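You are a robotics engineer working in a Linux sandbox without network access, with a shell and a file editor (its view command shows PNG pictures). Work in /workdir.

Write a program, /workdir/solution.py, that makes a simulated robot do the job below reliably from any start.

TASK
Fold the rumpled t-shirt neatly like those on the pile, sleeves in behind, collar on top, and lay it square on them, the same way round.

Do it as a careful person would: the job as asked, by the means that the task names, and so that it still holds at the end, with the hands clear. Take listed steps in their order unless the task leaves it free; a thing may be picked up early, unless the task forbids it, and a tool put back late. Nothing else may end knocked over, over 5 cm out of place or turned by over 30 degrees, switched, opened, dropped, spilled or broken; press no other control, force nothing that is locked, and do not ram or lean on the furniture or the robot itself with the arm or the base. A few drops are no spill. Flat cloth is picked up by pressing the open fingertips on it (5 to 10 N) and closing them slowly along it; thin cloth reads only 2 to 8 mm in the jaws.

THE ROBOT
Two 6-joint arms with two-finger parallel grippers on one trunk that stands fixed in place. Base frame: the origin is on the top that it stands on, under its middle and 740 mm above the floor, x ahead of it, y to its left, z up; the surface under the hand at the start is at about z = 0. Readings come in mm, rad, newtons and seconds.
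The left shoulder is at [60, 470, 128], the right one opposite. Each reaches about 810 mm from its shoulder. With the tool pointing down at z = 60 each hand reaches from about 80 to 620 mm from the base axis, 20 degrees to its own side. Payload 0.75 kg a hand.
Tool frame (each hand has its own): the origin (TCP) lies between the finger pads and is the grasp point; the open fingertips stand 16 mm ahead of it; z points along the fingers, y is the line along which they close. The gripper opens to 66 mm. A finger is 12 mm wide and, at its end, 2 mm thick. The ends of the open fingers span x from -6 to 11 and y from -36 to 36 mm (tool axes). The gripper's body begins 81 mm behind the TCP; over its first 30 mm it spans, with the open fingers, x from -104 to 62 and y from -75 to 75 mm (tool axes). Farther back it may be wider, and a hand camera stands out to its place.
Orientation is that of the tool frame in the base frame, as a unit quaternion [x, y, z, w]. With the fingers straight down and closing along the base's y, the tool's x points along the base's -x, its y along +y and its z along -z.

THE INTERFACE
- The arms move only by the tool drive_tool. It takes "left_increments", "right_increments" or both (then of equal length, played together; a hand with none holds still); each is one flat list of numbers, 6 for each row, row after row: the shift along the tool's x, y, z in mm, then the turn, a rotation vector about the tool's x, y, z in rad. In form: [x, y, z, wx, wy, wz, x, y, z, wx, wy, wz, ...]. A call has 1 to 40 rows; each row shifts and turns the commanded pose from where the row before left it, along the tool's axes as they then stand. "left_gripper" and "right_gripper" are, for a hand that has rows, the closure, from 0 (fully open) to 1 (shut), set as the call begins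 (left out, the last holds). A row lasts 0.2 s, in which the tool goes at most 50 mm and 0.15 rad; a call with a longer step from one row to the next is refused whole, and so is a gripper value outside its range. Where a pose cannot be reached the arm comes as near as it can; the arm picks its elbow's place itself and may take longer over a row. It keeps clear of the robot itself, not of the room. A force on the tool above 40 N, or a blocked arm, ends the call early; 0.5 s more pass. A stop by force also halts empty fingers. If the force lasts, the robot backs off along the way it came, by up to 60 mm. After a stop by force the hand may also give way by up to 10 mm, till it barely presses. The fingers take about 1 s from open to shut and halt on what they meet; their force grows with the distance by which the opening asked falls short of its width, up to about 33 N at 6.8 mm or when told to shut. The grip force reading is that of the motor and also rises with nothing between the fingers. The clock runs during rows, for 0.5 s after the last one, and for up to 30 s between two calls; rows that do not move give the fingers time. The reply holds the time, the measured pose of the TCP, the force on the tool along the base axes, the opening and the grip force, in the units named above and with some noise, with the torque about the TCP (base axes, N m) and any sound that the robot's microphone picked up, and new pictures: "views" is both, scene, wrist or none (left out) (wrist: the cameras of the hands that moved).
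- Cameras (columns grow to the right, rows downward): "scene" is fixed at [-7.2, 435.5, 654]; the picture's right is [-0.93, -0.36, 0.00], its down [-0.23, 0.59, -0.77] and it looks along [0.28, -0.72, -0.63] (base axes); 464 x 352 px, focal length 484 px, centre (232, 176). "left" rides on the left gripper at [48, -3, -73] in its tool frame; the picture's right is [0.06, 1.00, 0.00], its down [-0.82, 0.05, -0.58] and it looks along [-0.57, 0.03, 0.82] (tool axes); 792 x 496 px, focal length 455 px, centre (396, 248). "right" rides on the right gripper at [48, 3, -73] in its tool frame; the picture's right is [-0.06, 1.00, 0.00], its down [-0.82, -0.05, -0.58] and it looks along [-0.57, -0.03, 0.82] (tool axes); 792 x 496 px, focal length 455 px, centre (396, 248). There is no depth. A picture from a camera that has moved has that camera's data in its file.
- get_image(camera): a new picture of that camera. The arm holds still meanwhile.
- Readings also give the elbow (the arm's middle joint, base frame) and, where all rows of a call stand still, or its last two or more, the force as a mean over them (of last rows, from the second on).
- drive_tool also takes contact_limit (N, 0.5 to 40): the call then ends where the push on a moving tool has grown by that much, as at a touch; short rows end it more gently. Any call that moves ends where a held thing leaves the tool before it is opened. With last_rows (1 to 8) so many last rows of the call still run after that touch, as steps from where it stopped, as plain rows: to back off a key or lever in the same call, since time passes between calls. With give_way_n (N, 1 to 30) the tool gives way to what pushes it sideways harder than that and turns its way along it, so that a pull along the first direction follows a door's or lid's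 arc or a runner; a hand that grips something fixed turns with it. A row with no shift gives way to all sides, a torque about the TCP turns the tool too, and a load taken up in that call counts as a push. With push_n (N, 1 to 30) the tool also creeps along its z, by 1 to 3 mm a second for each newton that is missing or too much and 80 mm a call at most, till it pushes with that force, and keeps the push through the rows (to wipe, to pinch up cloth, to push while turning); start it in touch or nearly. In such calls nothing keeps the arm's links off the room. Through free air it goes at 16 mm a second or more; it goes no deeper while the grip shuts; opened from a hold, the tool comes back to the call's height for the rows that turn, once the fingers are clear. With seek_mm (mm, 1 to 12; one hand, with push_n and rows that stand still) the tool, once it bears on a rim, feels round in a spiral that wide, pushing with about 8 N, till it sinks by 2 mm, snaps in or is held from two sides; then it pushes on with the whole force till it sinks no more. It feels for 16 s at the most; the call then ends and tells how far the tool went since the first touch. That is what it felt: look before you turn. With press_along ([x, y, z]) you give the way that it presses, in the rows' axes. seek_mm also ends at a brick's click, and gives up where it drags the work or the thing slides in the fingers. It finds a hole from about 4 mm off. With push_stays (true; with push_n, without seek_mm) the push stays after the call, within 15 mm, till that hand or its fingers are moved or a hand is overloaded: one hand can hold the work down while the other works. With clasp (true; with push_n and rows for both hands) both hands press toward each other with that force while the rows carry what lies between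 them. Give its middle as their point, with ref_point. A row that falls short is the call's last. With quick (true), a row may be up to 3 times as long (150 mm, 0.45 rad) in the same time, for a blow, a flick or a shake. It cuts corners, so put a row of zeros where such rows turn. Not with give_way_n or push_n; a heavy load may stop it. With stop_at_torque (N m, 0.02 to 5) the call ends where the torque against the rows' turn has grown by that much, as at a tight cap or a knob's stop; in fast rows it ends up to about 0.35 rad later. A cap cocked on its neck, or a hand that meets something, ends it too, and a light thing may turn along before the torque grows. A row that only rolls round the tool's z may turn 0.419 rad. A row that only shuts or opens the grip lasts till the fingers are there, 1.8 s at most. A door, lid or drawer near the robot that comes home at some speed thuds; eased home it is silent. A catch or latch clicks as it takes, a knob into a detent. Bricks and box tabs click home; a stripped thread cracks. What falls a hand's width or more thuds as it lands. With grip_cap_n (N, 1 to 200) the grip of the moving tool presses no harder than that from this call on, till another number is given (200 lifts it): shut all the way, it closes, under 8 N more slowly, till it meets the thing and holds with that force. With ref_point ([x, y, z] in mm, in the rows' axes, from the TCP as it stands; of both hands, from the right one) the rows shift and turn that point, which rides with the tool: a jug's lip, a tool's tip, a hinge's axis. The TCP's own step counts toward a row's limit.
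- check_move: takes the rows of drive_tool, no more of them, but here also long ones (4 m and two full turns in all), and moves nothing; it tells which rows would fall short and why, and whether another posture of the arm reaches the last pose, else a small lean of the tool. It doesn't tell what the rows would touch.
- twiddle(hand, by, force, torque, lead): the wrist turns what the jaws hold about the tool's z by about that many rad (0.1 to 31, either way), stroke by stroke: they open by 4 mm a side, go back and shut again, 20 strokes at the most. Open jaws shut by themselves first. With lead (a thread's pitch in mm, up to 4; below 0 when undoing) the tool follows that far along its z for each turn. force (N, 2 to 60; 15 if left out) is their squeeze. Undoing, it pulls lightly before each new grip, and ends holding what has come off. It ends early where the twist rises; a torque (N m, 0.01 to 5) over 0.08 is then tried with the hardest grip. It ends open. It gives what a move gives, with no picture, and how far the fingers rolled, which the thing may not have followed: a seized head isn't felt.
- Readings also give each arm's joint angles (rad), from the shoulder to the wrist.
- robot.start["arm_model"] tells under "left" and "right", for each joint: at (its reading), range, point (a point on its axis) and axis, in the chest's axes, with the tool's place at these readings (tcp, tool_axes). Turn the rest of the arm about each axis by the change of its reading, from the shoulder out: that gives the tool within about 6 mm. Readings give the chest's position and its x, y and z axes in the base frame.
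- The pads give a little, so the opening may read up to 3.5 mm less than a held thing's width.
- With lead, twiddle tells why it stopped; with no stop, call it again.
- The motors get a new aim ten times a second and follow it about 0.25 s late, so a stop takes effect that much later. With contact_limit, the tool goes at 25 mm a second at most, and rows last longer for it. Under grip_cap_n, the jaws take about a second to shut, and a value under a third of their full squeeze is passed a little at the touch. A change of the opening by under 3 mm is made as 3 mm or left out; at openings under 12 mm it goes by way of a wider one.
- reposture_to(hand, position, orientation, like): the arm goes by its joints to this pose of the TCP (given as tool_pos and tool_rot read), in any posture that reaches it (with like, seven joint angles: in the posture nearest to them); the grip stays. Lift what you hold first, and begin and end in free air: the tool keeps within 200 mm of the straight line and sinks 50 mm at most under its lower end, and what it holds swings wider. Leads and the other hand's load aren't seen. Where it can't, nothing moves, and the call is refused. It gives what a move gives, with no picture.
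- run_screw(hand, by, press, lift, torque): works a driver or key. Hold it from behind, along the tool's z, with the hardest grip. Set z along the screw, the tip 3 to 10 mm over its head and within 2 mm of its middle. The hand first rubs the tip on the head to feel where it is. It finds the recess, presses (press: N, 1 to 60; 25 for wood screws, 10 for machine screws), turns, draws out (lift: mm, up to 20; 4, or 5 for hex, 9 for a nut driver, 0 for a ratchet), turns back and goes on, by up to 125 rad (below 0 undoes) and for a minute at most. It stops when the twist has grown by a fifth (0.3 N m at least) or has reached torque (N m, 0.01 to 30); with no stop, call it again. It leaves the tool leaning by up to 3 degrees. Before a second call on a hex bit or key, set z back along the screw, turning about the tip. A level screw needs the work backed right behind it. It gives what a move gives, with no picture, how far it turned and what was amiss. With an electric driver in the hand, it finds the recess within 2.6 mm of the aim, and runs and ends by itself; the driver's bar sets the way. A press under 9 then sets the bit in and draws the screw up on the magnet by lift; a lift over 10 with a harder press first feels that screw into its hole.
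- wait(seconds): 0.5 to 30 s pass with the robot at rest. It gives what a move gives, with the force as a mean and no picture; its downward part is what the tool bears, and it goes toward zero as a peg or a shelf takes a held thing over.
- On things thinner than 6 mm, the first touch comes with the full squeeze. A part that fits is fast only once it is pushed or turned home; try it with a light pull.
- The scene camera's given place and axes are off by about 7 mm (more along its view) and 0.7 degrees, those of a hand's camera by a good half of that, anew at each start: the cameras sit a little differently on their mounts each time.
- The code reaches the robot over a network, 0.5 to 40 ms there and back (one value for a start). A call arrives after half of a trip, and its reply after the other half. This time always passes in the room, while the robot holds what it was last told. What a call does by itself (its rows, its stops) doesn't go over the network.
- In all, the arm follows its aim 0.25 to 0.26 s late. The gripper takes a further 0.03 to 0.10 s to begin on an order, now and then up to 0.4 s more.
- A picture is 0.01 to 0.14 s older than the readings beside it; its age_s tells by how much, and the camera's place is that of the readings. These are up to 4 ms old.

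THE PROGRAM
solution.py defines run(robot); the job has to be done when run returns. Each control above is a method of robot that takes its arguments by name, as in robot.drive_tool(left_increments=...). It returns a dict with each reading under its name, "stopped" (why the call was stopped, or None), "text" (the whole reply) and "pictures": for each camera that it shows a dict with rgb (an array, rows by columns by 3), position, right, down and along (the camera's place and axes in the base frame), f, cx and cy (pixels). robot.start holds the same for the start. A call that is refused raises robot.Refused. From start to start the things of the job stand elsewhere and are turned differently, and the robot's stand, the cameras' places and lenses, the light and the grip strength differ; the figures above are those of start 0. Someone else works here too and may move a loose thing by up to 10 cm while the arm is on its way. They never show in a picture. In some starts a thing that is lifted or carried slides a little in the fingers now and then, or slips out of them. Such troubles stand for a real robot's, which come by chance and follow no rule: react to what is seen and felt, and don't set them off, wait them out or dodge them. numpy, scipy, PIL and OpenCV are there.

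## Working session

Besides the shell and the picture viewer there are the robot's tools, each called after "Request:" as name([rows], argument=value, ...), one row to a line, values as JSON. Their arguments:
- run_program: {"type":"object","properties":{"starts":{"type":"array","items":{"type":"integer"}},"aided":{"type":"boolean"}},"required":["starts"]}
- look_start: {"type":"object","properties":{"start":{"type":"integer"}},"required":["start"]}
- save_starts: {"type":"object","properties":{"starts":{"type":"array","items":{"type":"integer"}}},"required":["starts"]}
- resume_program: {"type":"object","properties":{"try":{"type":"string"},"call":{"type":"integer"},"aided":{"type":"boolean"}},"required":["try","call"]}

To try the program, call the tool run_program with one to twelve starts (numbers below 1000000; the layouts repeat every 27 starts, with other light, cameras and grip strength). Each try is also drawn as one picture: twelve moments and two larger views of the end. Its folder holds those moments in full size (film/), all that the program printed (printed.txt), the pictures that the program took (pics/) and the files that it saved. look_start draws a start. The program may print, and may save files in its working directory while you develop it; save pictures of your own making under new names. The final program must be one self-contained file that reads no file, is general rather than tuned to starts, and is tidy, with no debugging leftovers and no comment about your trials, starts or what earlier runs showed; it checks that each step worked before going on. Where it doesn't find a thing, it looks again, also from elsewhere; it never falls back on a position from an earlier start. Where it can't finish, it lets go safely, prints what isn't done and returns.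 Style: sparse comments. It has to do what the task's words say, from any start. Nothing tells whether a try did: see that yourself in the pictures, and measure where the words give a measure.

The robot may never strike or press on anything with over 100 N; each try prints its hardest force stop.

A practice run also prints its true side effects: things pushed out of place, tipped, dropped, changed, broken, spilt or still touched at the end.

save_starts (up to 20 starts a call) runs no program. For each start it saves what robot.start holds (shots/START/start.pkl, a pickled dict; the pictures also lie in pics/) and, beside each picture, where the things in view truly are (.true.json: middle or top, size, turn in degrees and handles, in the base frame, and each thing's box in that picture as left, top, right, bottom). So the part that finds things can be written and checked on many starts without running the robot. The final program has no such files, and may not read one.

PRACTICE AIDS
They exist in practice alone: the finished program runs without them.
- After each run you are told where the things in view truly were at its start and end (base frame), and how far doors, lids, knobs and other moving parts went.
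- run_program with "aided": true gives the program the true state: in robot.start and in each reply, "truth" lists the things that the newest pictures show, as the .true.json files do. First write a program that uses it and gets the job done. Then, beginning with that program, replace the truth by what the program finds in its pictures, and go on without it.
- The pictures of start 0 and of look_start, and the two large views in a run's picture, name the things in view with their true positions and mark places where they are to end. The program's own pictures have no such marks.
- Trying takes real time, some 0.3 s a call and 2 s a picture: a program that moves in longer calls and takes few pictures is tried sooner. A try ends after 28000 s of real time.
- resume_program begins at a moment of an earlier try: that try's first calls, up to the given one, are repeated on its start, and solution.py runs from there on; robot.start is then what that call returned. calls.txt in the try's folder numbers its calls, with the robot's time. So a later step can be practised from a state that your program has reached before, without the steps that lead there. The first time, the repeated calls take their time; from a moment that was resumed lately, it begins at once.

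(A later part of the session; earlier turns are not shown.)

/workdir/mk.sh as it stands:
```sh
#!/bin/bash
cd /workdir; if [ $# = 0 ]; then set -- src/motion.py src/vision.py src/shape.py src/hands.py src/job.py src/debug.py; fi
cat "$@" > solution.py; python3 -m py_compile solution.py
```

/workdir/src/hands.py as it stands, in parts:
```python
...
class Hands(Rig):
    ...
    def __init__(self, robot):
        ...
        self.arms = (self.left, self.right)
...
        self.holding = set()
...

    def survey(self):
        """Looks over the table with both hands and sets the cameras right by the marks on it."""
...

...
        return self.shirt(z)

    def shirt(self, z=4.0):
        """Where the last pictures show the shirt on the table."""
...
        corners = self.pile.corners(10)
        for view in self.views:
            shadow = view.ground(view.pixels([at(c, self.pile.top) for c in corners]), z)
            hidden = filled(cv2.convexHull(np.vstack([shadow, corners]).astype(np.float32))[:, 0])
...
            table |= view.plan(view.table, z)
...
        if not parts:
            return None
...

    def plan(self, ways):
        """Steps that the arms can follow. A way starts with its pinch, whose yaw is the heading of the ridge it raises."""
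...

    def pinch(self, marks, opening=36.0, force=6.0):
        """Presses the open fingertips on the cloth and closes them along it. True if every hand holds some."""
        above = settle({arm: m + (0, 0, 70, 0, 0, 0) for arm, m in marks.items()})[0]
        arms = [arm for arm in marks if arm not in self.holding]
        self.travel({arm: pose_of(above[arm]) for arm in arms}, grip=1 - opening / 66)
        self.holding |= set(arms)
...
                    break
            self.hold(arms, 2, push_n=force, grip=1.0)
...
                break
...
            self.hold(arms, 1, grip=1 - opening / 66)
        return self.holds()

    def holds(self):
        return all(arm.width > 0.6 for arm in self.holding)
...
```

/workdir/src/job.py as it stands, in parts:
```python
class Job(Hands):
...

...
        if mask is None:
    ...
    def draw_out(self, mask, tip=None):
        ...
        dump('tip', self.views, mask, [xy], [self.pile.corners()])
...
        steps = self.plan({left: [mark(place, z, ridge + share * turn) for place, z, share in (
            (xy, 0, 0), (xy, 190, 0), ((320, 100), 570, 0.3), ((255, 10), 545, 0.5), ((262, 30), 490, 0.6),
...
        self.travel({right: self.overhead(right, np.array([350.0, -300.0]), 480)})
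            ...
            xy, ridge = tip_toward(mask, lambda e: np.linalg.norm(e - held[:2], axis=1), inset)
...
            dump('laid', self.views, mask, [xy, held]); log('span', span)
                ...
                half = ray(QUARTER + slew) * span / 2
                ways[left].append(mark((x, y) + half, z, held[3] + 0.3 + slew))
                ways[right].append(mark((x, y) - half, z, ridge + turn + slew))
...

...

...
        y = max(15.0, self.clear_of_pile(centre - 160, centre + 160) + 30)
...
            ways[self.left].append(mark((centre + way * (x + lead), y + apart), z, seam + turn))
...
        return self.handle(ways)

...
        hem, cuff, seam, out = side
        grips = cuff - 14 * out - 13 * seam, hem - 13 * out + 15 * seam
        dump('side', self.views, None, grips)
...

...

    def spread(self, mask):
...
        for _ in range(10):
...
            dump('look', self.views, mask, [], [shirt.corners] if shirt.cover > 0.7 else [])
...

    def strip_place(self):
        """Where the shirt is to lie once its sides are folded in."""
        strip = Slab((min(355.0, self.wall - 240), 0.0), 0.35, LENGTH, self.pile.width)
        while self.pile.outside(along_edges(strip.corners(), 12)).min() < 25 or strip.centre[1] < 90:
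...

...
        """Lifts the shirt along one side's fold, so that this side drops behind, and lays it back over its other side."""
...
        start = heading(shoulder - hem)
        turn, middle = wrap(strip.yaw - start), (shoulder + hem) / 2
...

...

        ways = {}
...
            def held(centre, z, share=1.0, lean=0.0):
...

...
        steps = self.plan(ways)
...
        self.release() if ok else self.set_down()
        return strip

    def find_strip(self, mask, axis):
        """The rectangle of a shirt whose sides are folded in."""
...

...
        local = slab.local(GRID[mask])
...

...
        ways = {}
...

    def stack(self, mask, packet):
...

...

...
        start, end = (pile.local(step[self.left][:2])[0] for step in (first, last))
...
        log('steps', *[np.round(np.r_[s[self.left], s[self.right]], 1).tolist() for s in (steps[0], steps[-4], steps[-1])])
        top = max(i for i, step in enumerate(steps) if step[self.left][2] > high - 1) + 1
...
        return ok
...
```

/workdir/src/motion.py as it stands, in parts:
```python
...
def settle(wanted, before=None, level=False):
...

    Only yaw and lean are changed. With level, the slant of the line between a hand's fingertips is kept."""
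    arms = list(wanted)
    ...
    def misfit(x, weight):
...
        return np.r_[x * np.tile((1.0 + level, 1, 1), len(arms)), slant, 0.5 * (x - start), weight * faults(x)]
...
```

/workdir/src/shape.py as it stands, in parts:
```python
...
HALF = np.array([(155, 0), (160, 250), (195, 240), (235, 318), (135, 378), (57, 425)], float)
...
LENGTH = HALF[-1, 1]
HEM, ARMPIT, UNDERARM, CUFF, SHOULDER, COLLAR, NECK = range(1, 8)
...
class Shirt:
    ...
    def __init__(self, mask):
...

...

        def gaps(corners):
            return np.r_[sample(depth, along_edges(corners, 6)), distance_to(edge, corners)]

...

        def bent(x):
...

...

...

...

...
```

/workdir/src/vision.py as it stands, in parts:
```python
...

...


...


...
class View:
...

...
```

View /workdir/view/a.png

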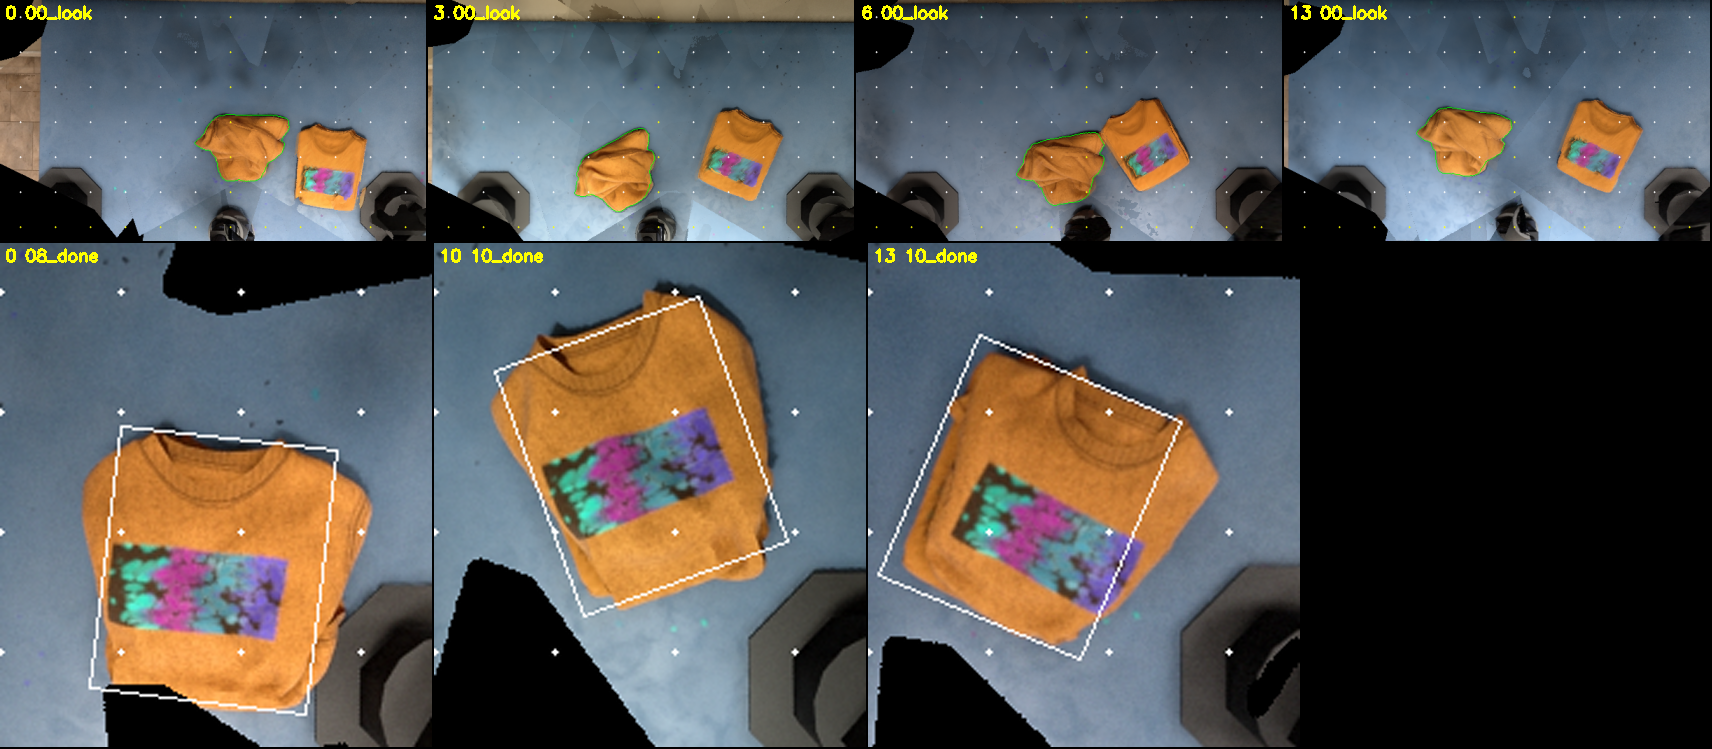

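```bash
cd /workdir && python3 - <<'E'
p='src/motion.py'; s=open(p).read()
s=s.replace("slant = [4.0 * level * m[4:] @ ray(m[3] + QUARTER) for m in marks(x).values()]","slant = [4.0 * level * (m[4:] @ ray(m[3] + QUARTER) - wanted[arm][4:] @ ray(wanted[arm][3] + QUARTER))\n                 for arm, m in marks(x).items()]")
s=s.replace("With level, both fingertips of a hand are kept equally high.","With level, the slant of the line between a hand's fingertips is kept.")
open(p,'w').write(s)

p='src/shape.py'; s=open(p).read()
a=s.index("PATTERN = np.vstack"); b=s.index("LENGTH =")
s=s[:a]+'''SLEEVELESS = np.array([(155, 0), (140, 250), (137, 290), (133, 335), (128, 382), (57, 425)], float)
PATTERNS = [np.vstack([[(0, 0)], right, [(0, 410)], left[::-1] * (-1, 1)])
            for right, left in ((HALF, HALF), (HALF, SLEEVELESS), (SLEEVELESS, HALF))]
'''+s[b:]
a=s.index("        self.cover = mask.sum()"); b=s.index("        def bent(x):")
s=s[:a]+'''
        def placed(pose, pattern):
            return pose[:2] + (pattern - (0, 205)) @ rz(math.pi / 2 - pose[2])[:2, :2]

        def gaps(corners):
            return np.r_[sample(depth, along_edges(corners, 6)), distance_to(edge, corners)]

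        starts = sorted(((np.r_[middle, a], pattern) for a in np.arange(0, 6.28, 0.2) for pattern in PATTERNS),
                        key=lambda start: np.abs(gaps(placed(*start))).mean())
        fits = [(optimize.least_squares(lambda pose: gaps(placed(pose, pattern)), pose, loss="soft_l1", f_scale=5,
                                        x_scale=(1, 1, 0.005), max_nfev=15), pattern) for pose, pattern in starts[:6]]
        rigid, self.pattern = min(fits, key=lambda fit: fit[0].cost)
        self.ideal = placed(rigid.x, self.pattern)
        self.cover = mask.sum() * CELL ** 2 / cv2.contourArea(self.pattern.astype(np.float32))

'''+s[b:]
s=s.replace("np.zeros(PATTERN.size)","np.zeros(self.pattern.size)")
s=s.replace('''    def width(self, k):''','''    def has_sleeve(self, side):
        return abs(self.pattern[side * CUFF, 0]) > HALF[0, 0]

    def on_edge(self, corner, toward, distance):
        """The point of the outline that lies so far from one corner toward another."""
        xy, edge = self.corners[corner] + distance * unit(self.corners[toward] - self.corners[corner]), outline(self.mask)
        return edge[np.argmin(np.linalg.norm(edge - xy, axis=1))]

    def width(self, k):''')
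open(p,'w').write(s)

p='src/hands.py'; s=open(p).read()
a=s.index("    def look(self"); b=s.index("    def plan(self")
s=s[:a]+'''    def look(self, left, right, z=4.0):
        """The shirt's footprint, from a picture by each hand."""
        self.shoot({arm: self.overhead(arm, np.asarray(xy, float), 500, 140) for arm, xy in zip(self.arms, (left, right))})
        return self.shirt(z)

    def shirt(self, z=4.0):
        """Where the last pictures show the shirt on the table."""
        cloth, table, vivid = (np.zeros(SHAPE, bool) for _ in range(3))
        corners = self.pile.corners(10)
        for view in self.views:
            shadow = view.ground(view.pixels([at(c, self.pile.top) for c in corners]), z)
            hidden = filled(cv2.convexHull(np.vstack([shadow, corners]).astype(np.float32))[:, 0])
            cloth |= view.plan(view.cloth, z) & ~hidden
            vivid |= view.plan(view.print, z) & ~hidden
            table |= view.plan(view.table, z)
        mask = grown(grown((cloth | vivid) & ~table & (GRID[..., 0] < self.wall - 8), 2), -2)
        parts = blobs(grown(grown(ndimage.binary_fill_holes(mask), -2), 2), 2000)
        if not parts:
            return None
        self.mask = parts[0]
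        self.print = grown(grown(self.mask, 40), -40) & ~grown(cloth, 1)
        self.print = next((part for part in blobs(grown(grown(self.print, -3), 4), 300) if (part & vivid).sum() > 200), None)
        if self.print is not None:
            self.mask = ndimage.binary_fill_holes(self.mask | self.print & hull_of(self.mask))
        return self.mask

'''+s[b:]
s=s.replace("self.wall, self.pile, self.views = None, None, []","self.wall, self.pile, self.views, self.mask, self.print = None, None, [], None, None")
a=s.index("    def pinch(self"); b=s.index("    def holds(self")
s=s[:a]+'''    def pinch(self, marks, opening=36.0, force=6.0):
        """Presses the open fingertips on the cloth and closes them along it. True if every hand holds some."""
        above = settle({arm: m + (0, 0, 70, 0, 0, 0) for arm, m in marks.items()})[0]
        arms = [arm for arm in marks if arm not in self.holding]
        self.travel({arm: pose_of(above[arm]) for arm in arms}, grip=1 - opening / 66)
        self.holding |= set(arms)
        for inset in (0, 8):
            poses = {arm: pose_of(marks[arm] + np.r_[inset * inward(self.mask, marks[arm][:2]), 0, 0, 0, 0]) for arm in arms}
            self.move({arm: [(p - 8 * R[:, 2], R)] for arm, (p, R) in poses.items()}, step=35)
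            for rows in (5, 2, 3, 3):
                heights = [arm.pos[2] for arm in arms]
                self.hold(arms, rows, push_n=force)
                if rows < 5 and all(z - arm.pos[2] < 1.5 for z, arm in zip(heights, arms)):
                    break
            self.hold(arms, 2, push_n=force, grip=1.0)
            arms = [arm for arm in arms if arm.width < 0.6]
            if not arms or inset:
                break
            log('missed', [arm.name for arm in arms])
            self.move({arm: [(arm.p - 35 * arm.R[:, 2], arm.R)] for arm in arms}, step=35)
            self.hold(arms, 1, grip=1 - opening / 66)
        return self.holds()

'''+s[b:]
open(p,'w').write(s)

p='src/vision.py'; s=open(p).read()
s=s.replace('''def sample(field''','''def hull_of(mask):
    return filled(cv2.convexHull(GRID[mask].astype(np.float32))[:, 0])


def inward(mask, xy):
    """The way from a point toward the cloth around it."""
    near = GRID[mask & (np.linalg.norm(GRID - xy, axis=2) < 50)]
    return unit(near.mean(0) - xy) if len(near) else np.zeros(2)


def sample(field''')
open(p,'w').write(s)

p='src/job.py'; s=open(p).read()
s=s.replace('''    def find(self, xy=MIDDLE, z=4.0):
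        mask = self.look(xy, z)''','''    def find(self, left=(380, 250), right=(275, 150), z=4.0):
        mask = self.look(left, right, z)''')
s=s.replace("((350, 100), 560, 0.3), ((330, 20), 520, 0.5), ((360, 270), 240, 1), ((380, 480), 35, 1))]})","((320, 100), 570, 0.3), ((255, 10), 545, 0.5), ((262, 30), 490, 0.6),\n            ((365, 290), 240, 1), ((460, 535), 35, 1))]})")
s=s.replace("turn = wrap(QUARTER - ridge)\n        steps","turn = wrap(1.2 - ridge)\n        steps")
s=s.replace("span, turn = np.linalg.norm(xy - held[:2]) + 7 + inset, wrap(-QUARTER - ridge)","span, turn = min(np.linalg.norm(xy - held[:2]) + 7 + inset, 490), wrap(-QUARTER - ridge)")
s=s.replace("mark((x, y) + half, z, held[3] + slew)","mark((x, y) + half, z, held[3] + 0.3 + slew)")
a=s.index("    def hang_by_side"); b=s.index("    def strip_place")
s=s[:a]+'''    def lay_flat(self, grips, across, span, seam, way):
        """Hangs the shirt from a point at its top and one at its hem, and draws it down on the table, collar to the left.

        The grips lie so far across from the shirt's middle line; way is the sense along x in which it is drawn."""
        turn = wrap(QUARTER - seam)
        centre = min(self.MIDDLE[0] + 15, self.wall - across[0] - 35) if way > 0 else self.wall - 300
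        y = max(15.0, self.clear_of_pile(centre - 160, centre + 160) + 30)
        drop = across[0] + 235
        ways = {arm: [mark(xy, 0, seam), mark(xy, 120, seam)] for arm, xy in zip(self.arms, grips)}
        for x, z, share in ((-60, drop + 10, 0.5), (-215, drop - 5, -0.5), (-175, drop - 90, 0.2), (across[1] - 30, 30, 0.8), (across[1], 7, 1)):
            lead, rise = share * (across[0] - across[1]), 0.0
            apart = math.sqrt(span ** 2 - lead ** 2)
            ways[self.left].append(mark((centre + way * (x + lead), y + apart), z + rise, seam + turn))
            ways[self.right].append(mark((centre + way * x, y), z, seam + turn))
        log('lay flat', across, span, turn, way)
        return self.handle(ways)

    def hang_by_cuff(self, side):
        """Lays the shirt out on its back by a cuff and the hem's corner below it."""
        hem, cuff, seam, out = side
        grips = cuff - 14 * out - 13 * seam, hem - 13 * out + 15 * seam
        dump('side', self.views, None, grips)
        span = np.clip(np.linalg.norm(grips[0] - grips[1]) + 12, 290, 305)
        return self.lay_flat(grips, (221, 142), span, heading(seam), np.sign(out @ normal(seam)) * (-1 if self.print is None else 1))

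    def hang_by_shoulder(self, shirt, side):
        """Lays the shirt out smooth on its back by a shoulder and the hem's corner below it."""
        out = side * normal(shirt.axis)
        grips = (shirt.on_edge(side * SHOULDER, side * COLLAR, 12) - 22 * shirt.axis - 4 * out,
                 shirt.on_edge(side * HEM, -side * HEM, 22) + 16 * shirt.axis)
        dump('shoulder', self.views, None, grips, [shirt.corners])
        return self.lay_flat(grips, (120, 133), 358, heading(shirt.axis), side * (-1 if self.print is None else 1))

    def spread(self, mask):
        """Gets the shirt to lie flat on its back; returns it and a side that lies true."""
        for _ in range(10):
            shirt = Shirt(mask)
            worst = {side: shirt.strain[[COLLAR, -COLLAR, side * SHOULDER, side * HEM]].max() for side in (1, -1)}
            log('shirt', *np.round([shirt.cover, shirt.misfit, shirt.length, shirt.width(HEM), heading(shirt.axis), worst[1], worst[-1]], 2), self.print is not None, shirt.has_sleeve(1), shirt.has_sleeve(-1))
            dump('look', self.views, mask, [], [shirt.corners] if shirt.cover > 0.7 else [])
            open_ = shirt.cover > 0.75 and shirt.misfit < 14
            true = [side for side in (1, -1) if worst[side] < 12 and shirt.has_sleeve(side)]
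            if open_ and true and shirt.misfit < 5 and shirt.length > 408 and self.print is not None and shirt.axis[1] > 0.8:
                return shirt, min(true, key=worst.get)
            sides = find_sides(mask) if shirt.cover > 0.45 else []
            moves = [(self.hang_by_shoulder, shirt, side) for side in sorted((1, -1), key=lambda k: shirt.strain[k * HEM] + 0.5 * shirt.strain[k * SHOULDER]) if open_]
            moves += [(self.hang_by_cuff, side) for side in sorted(sides, key=lambda side: side[3][0])]
            for move, *arguments in moves:
                try:
                    move(*arguments)
                    break
                except Trouble as error:
                    log('no side hold', error)
            else:
                self.draw_out(mask, sides[0][1] if sides else None)
            mask = self.find()
        raise Trouble("the shirt does not lie flat")

'''+s[b:]
s=s.replace("0.0), 0.45, LENGTH","0.0), 0.35, LENGTH")
a=s.index("    def fold_sides"); b=s.index("    def find_strip")
s=s[:a]+'''    def fold_sides(self, shirt, side):
        """Lifts the shirt along one side's fold, so that this side drops behind, and lays it back over its other side."""
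        axis, strip = shirt.axis, self.strip_place()
        line = strip.width / 2 + 8
        shoulder = shirt.on_edge(side * COLLAR, side * SHOULDER, (line - HALF[-1, 0]) * 1.17) - 22 * axis
        hem = shirt.on_edge(side * HEM, -side * HEM, HALF[0, 0] - line) + 16 * axis
        span, hang, end = 376, VARY('hang', (178, 196)), VARY('end', (195, 220))
        dump('line', self.views, shirt.mask, [shoulder, hem], [shirt.corners]); log('line', side, np.linalg.norm(shoulder - hem), strip.centre)
        start = heading(shoulder - hem)
        turn, middle = wrap(strip.yaw - start), (shoulder + hem) / 2
        inwards = side * ray(strip.yaw + QUARTER)

        def over(s):
            return strip.place(16 + (span - LENGTH) / 2) + (end - strip.width / 2 + 10 - s) * inwards

        ways = {}
        for arm, xy, half in ((self.left, shoulder, span / 2), (self.right, hem, -span / 2)):
            def held(centre, z, share=1.0, lean=0.0):
                return mark(centre + half * ray(start + share * turn), z, start + share * turn, lean * inwards)

            lifted = middle - 60 * side * normal(axis)
            ways[arm] = [mark(xy, 0, start), mark(xy, 45, start), held(lifted, 250, 0), held(lifted, 365, 0.1),
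                         held((lifted + over(170)) / 2, 365, 0.55), held(over(170), 360), held(over(130), 315),
                         held(over(-15), hang + 4), held(over(45), hang), held(over(end - 22), 32, 1, 0.5), held(over(end), 12, 1, 0.6)]
        steps = self.plan(ways)
        top = max(i for i, step in enumerate(steps) if step[self.left][2] > 355) + 1
        turnback = max(i for i, step in enumerate(steps) if step[self.left][2] > hang + 3) + 1
        log('origin', over(0), inwards)
        ok = self.pinch(steps[0]) and self.carry(steps[1:top], 36, views='scene') and self.carry(steps[top:turnback], 28, views='scene') and self.carry(steps[turnback:], 28)
        self.release() if ok else self.set_down()
        return strip

'''+s[b:]
a=s.index("    def stack(self")
s=s[:a]+'''    def edges(self, mask, slab, along):
        """How far to the left of the slab's middle line the cloth's two edges lie."""
        local = slab.local(GRID[mask])
        row = local[np.abs(local[:, 0] - along) < 10, 1]
        return {self.left: np.percentile(row, 99.5), self.right: np.percentile(row, 0.5)}

    def tuck_hem(self, mask, strip):
        """Lifts the strip across its middle, the shoulders staying on the table, and draws it back over its lower half."""
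        fold, ridge = strip.length / 2 - self.pile.length + 2, strip.yaw + QUARTER
        height = VARY('tuck', (125, 145, 170))
        ways = {}
        for arm, edge in self.edges(mask, strip, fold).items():
            across = edge - 17 * arm.side
            ways[arm] = [mark(strip.place(fold - back, across), z, ridge, lean * ray(strip.yaw))
                         for back, z, lean in ((0, 0, 0), (-25, height, 0), (90, height, 0), (205, 35, 0.3), (225, 18, 0.5))]
        dump('strip', self.views, mask, [way[0] for way in ways.values()], [strip.corners()], z=10.0); log('strip', strip.length, strip.width, strip.yaw, strip.centre)
        return self.handle(ways, 36, 28, 32)

    def stack(self, mask, packet):
        """Takes the packet by both edges at the shoulders, all layers together, and lays it on the pile."""
        pile, inset, lean = self.pile, 52.0, (0.3, 0.6)[_V[0] % 2]
        along, hang = packet.length / 2 - inset, packet.length - inset
        sides = {arm: edge - 12 * arm.side for arm, edge in self.edges(mask, packet, along).items()}
        middle, high = np.mean(list(sides.values())), pile.top + hang + 30

        def held(slab, along, z, shift=0.0):
            return {arm: mark(slab.place(along, across - shift), z, packet.yaw + wrap(slab.yaw - packet.yaw),
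                              -arm.side * lean * ray(slab.yaw + QUARTER)) for arm, across in sides.items()}

        first = self.nearest([held(pile, short - packet.length / 2 - 12, high, middle) for short in range(0, 100, 12)])
        last = self.nearest([held(pile, along - short, pile.top + 22, middle) for short in range(0, 60, 8)])
        start, end = (pile.local(step[self.left][:2])[0] for step in (first, last))
        path = [held(packet, along, 6 + 22 * math.sin(lean)), held(packet, along, 60), held(packet, along - 70, high), first,
                held(pile, max(start + 15, 30 - packet.length / 2), high - 50, middle), held(pile, end - 25, pile.top + 42, middle), last]
        dump('packet', self.views, mask, list(path[0].values()), [packet.corners()], z=16.0); log('packet', packet.length, packet.width, packet.yaw, 'lean', lean); log('lay from', start, 'to', end)
        steps = self.plan({arm: [step[arm] for step in path] for arm in self.arms})
        log('steps', *[np.round(np.r_[s[self.left], s[self.right]], 1).tolist() for s in (steps[0], steps[-4], steps[-1])])
        top = max(i for i, step in enumerate(steps) if step[self.left][2] > high - 1) + 1
        ok = self.pinch(steps[0], 46) and self.carry(steps[1:top], 35, views='scene') and self.carry(steps[top:], 28)
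        self.release(44) if ok else self.set_down()
        return ok

    def run(self):
        self.survey()
        place = self.fold_sides(*self.spread(self.shirt()))
        mask = self.find(place.place(60, 60), place.place(-130, -20), 8.0)
        self.tuck_hem(mask, self.find_strip(mask, ray(place.yaw)))
        mask = self.find(place.place(-60, 60), place.place(-150, -20), 16.0)
        self.stack(mask, self.find_strip(mask, ray(place.yaw)))
        self.shoot({self.right: self.overhead(self.right, self.pile.centre + [-30, 20], 480), self.left: self.overhead(self.left, self.pile.centre + [40, 40], 450, 330)})
        dump('done', self.views[:1], None, [], [self.pile.corners()], z=58.0)
        log('pile', self.pile.centre, self.pile.yaw, self.pile.length, self.pile.width, self.pile.top)
'''
s=s.replace("lead, rise = share * (across[0] - across[1]), 0.0","lead = share * (across[0] - across[1])").replace("z + rise,","z,")
open(p,'w').write(s)
p='tools/dry.py'; s=open(p).read()
s=s.replace("ns['PATTERN']]","ns['PATTERNS'][0]]")
a=s.index("    masks=["); b=s.index("    def survey")
s=s[:a]+'''    rough=[(x+(10 if y>300 else 0)*(1 if V%2 else -1),y-(30 if y>300 else 0)) for x,y in flat]; one=[(340+x,y) for x,y in ns['PATTERNS'][1+V%2]]
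    laid=poly([(460,535),(420,330),(330,60),(290,100),(300,300)])
    masks=[M('m00_heap'),laid,M('m02_diag'),poly(rough),poly(one),'strip','packet']
    def shirt(s,z=4):
        m=masks.pop(0); s.print=None if len(masks)>3 else 1
        if isinstance(m,str):
            q=s.strip_place(); m=poly(q.corners() if m=='strip' else Slab(q.place(-137),q.yaw,229,189).corners())
        s.mask=m; return m
'''+s[b:]
a=s.index("J.shirt=lambda"); b=s.index("\n",a)
s=s[:a]+"J.shirt=shirt"+s[b:]
open(p,'w').write(s)
E
./mk.sh && time python3 tools/dry.py 2>&1 | cut -c1-200 | head -80
```

```text
0 [ 175. -274.] -0.12 bad 0 t 138 gap 11 cpu 3.1 [(-127, 63)]
1 [ 188. -196.] 0.26 bad 0 t 134 gap 11 cpu 2.6 [(-127, 63)]
2 [ 249. -203.] 0.4 bad 0 t 133 gap 10 cpu 3.4 [(-127, 63)]
3 [ 217. -230.] -0.37 bad 0 t 131 gap 10 cpu 2.6 [(-127, 63)]
4 [ 215. -231.] 0.37 bad 0 t 133 gap 10 cpu 3.1 [(-127, 63)]
5 [ 281. -337.] 0.03 bad 0 t 133 gap 11 cpu 2.5 [(-127, 63)]
6 [ 234. -166.] 0.51 bad 0 t 131 gap 10 cpu 3.0 [(-127, 63)]
7 [ 122. -178.] 0.12 bad 0 t 125 gap 10 cpu 2.6 [(-115, 63)]
8 [ 308. -294.] -0.51 bad 0 t 136 gap 10 cpu 3.2 [(-127, 47)]
BAD 122 left [ 89. -57. 261.] [-1.3   0.27  1.29 -0.67  1.17  1.85] [ 0.    0.13 -0.17 -0.1   0.12 -0.02] 5 0.13
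9 [ 144. -256.] -0.05 bad 1 t 136 gap 10 cpu 2.4 [(-127, 63)]
10 [ 270. -272.] 0.33 bad 0 t 134 gap 11 cpu 3.1 [(-127, 63)]
11 [ 295. -307.] 0.16 bad 0 t 131 gap 10 cpu 2.5 [(-127, 63)]
12 [ 210. -279.] -0.19 bad 0 t 138 gap 11 cpu 3.1 [(-127, 63)]
13 [ 227. -234.] -0.42 bad 0 t 132 gap 10 cpu 2.5 [(-127, 63)]
14 [ 186. -212.] -0.44 bad 0 t 130 gap 10 cpu 2.9 [(-127, 63)]
15 [ 213. -181.] 0.37 bad 0 t 126 gap 10 cpu 2.4 [(-127, 63)]
16 [ 177. -183.] 0.26 bad 0 t 134 gap 10 cpu 3.1 [(-127, 63)]
17 [ 201. -214.] 0.26 bad 0 t 130 gap 11 cpu 2.4 [(-127, 63)]
18 [ 246. -284.] -0.31 bad 0 t 134 gap 11 cpu 3.2 [(-127, 63)]
19 [ 256. -220.] 0.02 bad 0 t 128 gap 10 cpu 2.6 [(-127, 63)]
20 [ 254. -276.] 0.38 bad 0 t 131 gap 11 cpu 3.3 [(-127, 63)]
21 [ 236. -271.] 0.28 bad 0 t 135 gap 10 cpu 2.5 [(-127, 63)]
22 [ 234. -202.] -0.12 bad 0 t 130 gap 11 cpu 3.2 [(-127, 63)]
real	1m5.806s
user	1m5.669s
sys	0m0.280s
```

```bash
cd /workdir && python3 - <<'E'
p='src/job.py'; s=open(p).read()
a=s.index("        centre = min(self.MIDDLE[0] + 15"); b=s.index("        log('lay flat'")
s=s[:a]+'''        centre = min(410.0, self.wall - across[0] - 35) if way > 0 else self.wall - 305
        y = max(15.0, self.clear_of_pile(centre - 160, centre + 160) + 30)
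        drop = across[0] + 245
        ways = {arm: [mark(xy, 0, seam), mark(xy, 120, seam)] for arm, xy in zip(self.arms, grips)}
        for x, z, share in ((-60, drop + 10, 0.5), (max(-272, 85 - centre), drop, -0.5), (-175, drop - 85, 0.2),
                            (across[0] - 35, 32, 0.8), (across[0], 7, 1)):
            lead = share * (across[0] - across[1])
            ways[self.left].append(mark((centre + way * x, y + math.sqrt(span ** 2 - lead ** 2)), z, seam + turn))
            ways[self.right].append(mark((centre + way * (x - lead), y), z, seam + turn))
'''+s[b:]
s=s.replace("(max(-272, 85 - centre), drop, -0.5)","(max(-272, 85 - centre) if way > 0 else -272, drop, -0.5)")
open(p,'w').write(s)
E
./mk.sh; python3 tools/dry.py 0 1 2 3 -v 2>&1 | grep -v '#' | grep -e 'lay flat' -e 'no side' -e BAD -e bad -e ENDED -e 'shirt' | cut -c1-160
cat > tools/t_print.py <<'E'
import sys,json,glob,pickle; sys.path.insert(0,'/workdir/tools')
from vw import *
ns={}; exec(open('/workdir/solution.py').read(),ns); globals().update(ns)
ims=[]
for st in sys.argv[2].split(','):
    run=f'/workdir/runs/{sys.argv[1]}_start{st}'
    fs=sorted(glob.glob(run+'/pics/*_left.png'))[5:]
    for f in fs:
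        def V(f):
            j=json.load(open(f[:-4]+'.json')); j['rgb']=cv2.imread(f)[...,::-1]; return View(j)
        h=Hands.__new__(Hands); h.views=[V(f)]; h.wall=600; h.pile=Slab((200,-330),0,229,189,42); m=h.shirt()
        if m is None: continue
        im=np.ascontiguousarray(h.views[0].plan(h.views[0].rgb,4).astype(np.uint8)[...,::-1]); im[grown(m,1)&~m]=(0,255,0)
        if h.print is not None: im[grown(h.print,1)&~h.print]=(255,255,255)
        s=Shirt(m); c=((s.corners-ORIGIN)/CELL)[:,::-1].astype(np.int32)
        if s.misfit<14: cv2.polylines(im,[c],True,(255,0,0))
        ims.append(lab(im[::-1,::-1][:320,60:400].copy(),f'{st} {s.cover:.2f} {s.misfit:.1f} {h.print is not None}'))
cv2.imwrite('/workdir/view/a.png',tile(ims,5))
E
python3 tools/t_print.py 016 3,13,2
```

```text
shirt 0.27 80.93 418.31 304.09 0.52 15.79 20.79 False False True
shirt 0.7 4.05 362.48 223.29 -2.32 93.29 158.17 False False True
lay flat (221, 142) 293.07 -1.03 1.0
shirt 0.92 0.6 397.26 309.48 1.6 16.52 21.91 True True True
lay flat (120, 133) 358 -0.03 1
shirt 1.01 0.67 426.14 309.98 1.57 1.58 1.58 True True False
0 [ 175. -274.] -0.12 bad 0 t 138 gap 10 cpu 3.2 []
shirt 0.27 80.93 418.31 304.09 0.52 15.79 20.79 False False True
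shirt 0.7 4.05 362.48 223.29 -2.32 93.29 158.17 False False True
lay flat (221, 142) 293.07 -1.03 1.0
shirt 0.92 0.62 397.19 309.5 1.55 20.86 16.03 True True True
lay flat (120, 133) 358 0.02 1
shirt 1.01 0.63 426.67 309.8 1.57 1.47 1.47 True False True
1 [ 188. -196.] 0.26 bad 0 t 135 gap 10 cpu 2.5 []
shirt 0.27 80.93 418.31 304.09 0.52 15.79 20.79 False False True
shirt 0.7 4.05 362.48 223.29 -2.32 93.29 158.17 False False True
lay flat (221, 142) 293.07 -1.03 1.0
shirt 0.92 0.6 397.26 309.48 1.6 16.52 21.91 True True True
lay flat (120, 133) 358 -0.03 1
shirt 1.01 0.67 426.14 309.98 1.57 1.58 1.58 True True False
2 [ 249. -203.] 0.4 bad 0 t 133 gap 10 cpu 3.1 []
shirt 0.27 80.93 418.31 304.09 0.52 15.79 20.79 False False True
shirt 0.7 4.05 362.48 223.29 -2.32 93.29 158.17 False False True
lay flat (221, 142) 293.07 -1.03 1.0
shirt 0.92 0.62 397.19 309.5 1.55 20.86 16.03 True True True
lay flat (120, 133) 358 0.02 1
shirt 1.01 0.63 426.67 309.8 1.57 1.47 1.47 True False True
3 [ 217. -230.] -0.37 bad 0 t 132 gap 10 cpu 2.4 []
```

View /workdir/view/a.png

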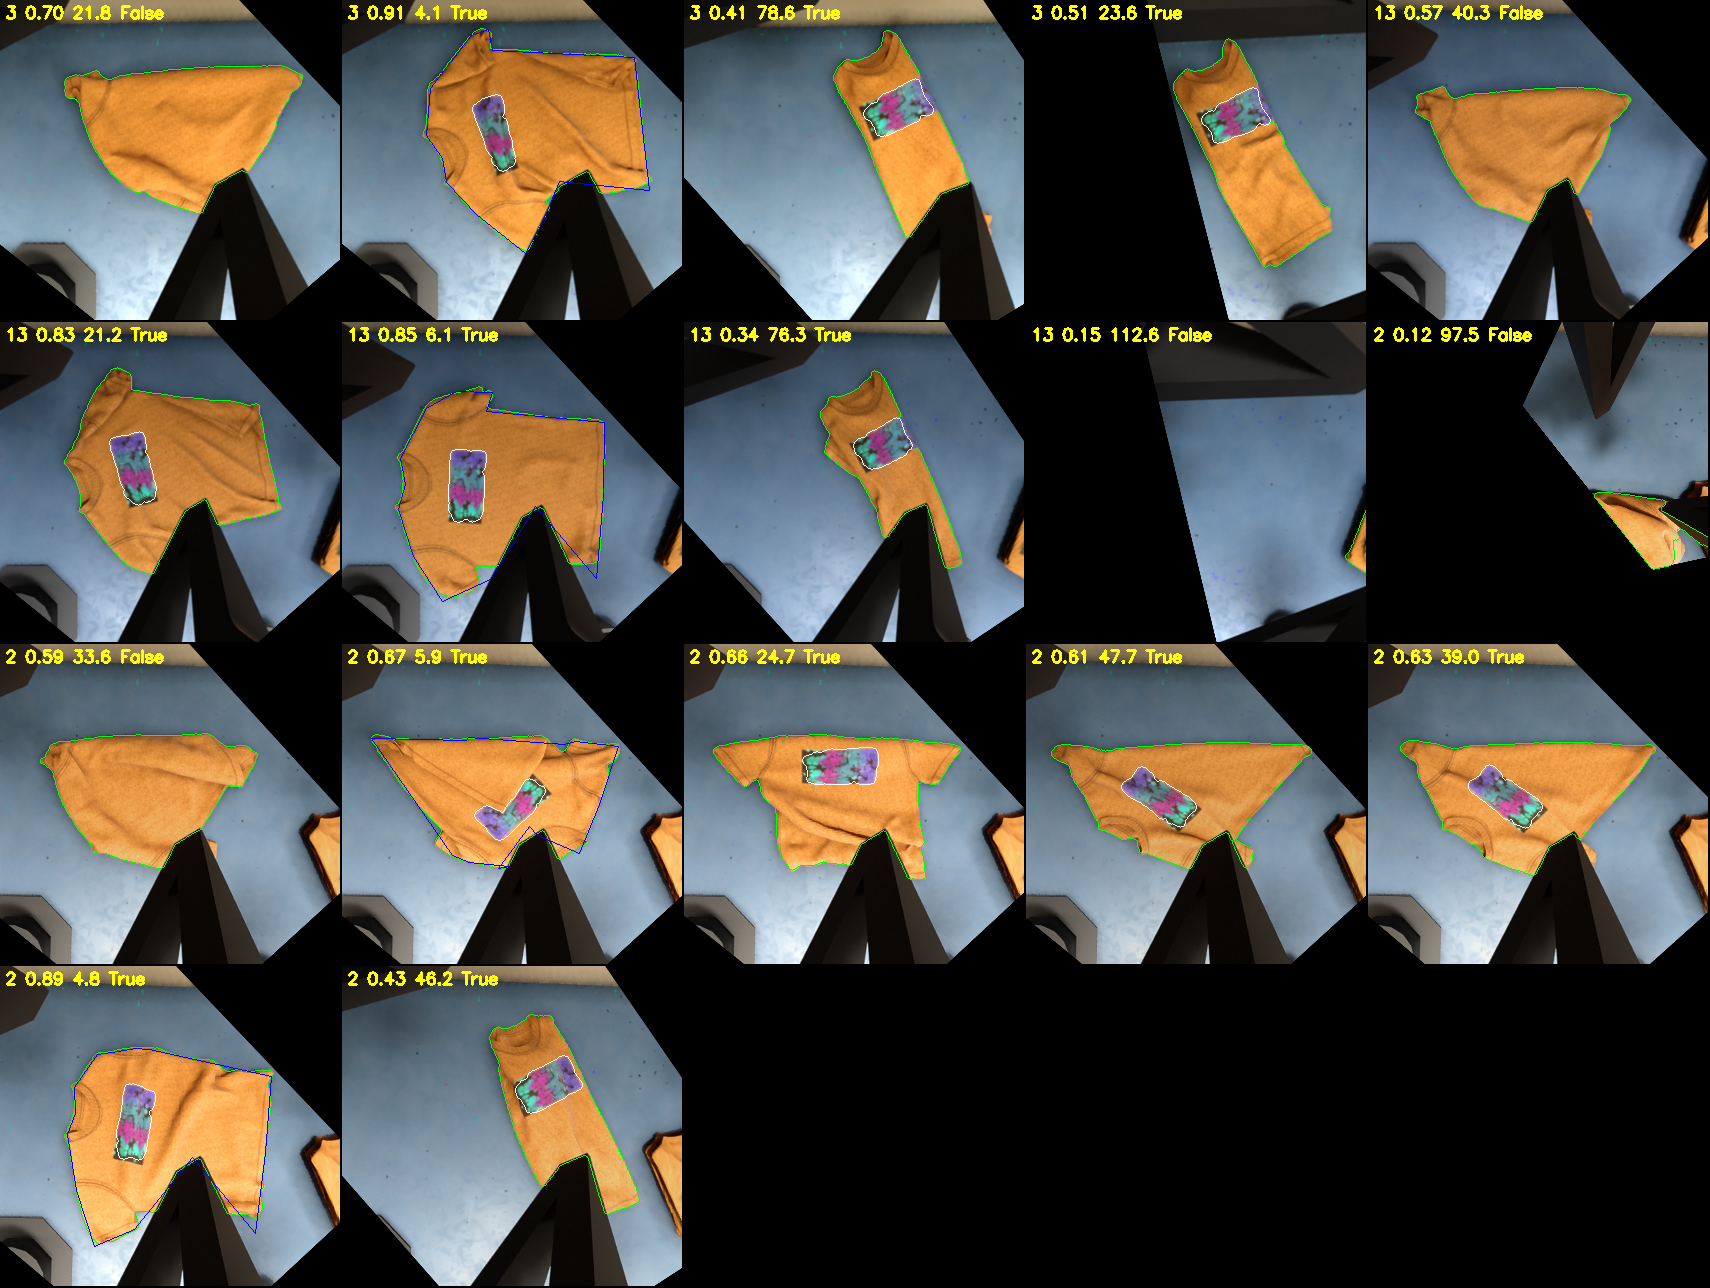

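```bash
cd /workdir && sed -i 's/open_ = shirt.cover > 0.75 and shirt.misfit < 14/open_ = shirt.cover > 0.78 and shirt.misfit < 14 and shirt.strain[[COLLAR, -COLLAR, HEM, -HEM]].mean() < 45/' src/job.py && sed -i 's/CAP = 250/CAP = 260/' src/debug.py && ./mk.sh && python3 tools/dry.py 4 5 2>&1 | cut -c1-200
```

```text
4 [ 215. -231.] 0.37 bad 0 t 134 gap 10 cpu 3.0 [(-127, 63)]
5 [ 281. -337.] 0.03 bad 0 t 133 gap 10 cpu 2.5 [(-127, 63)]
```

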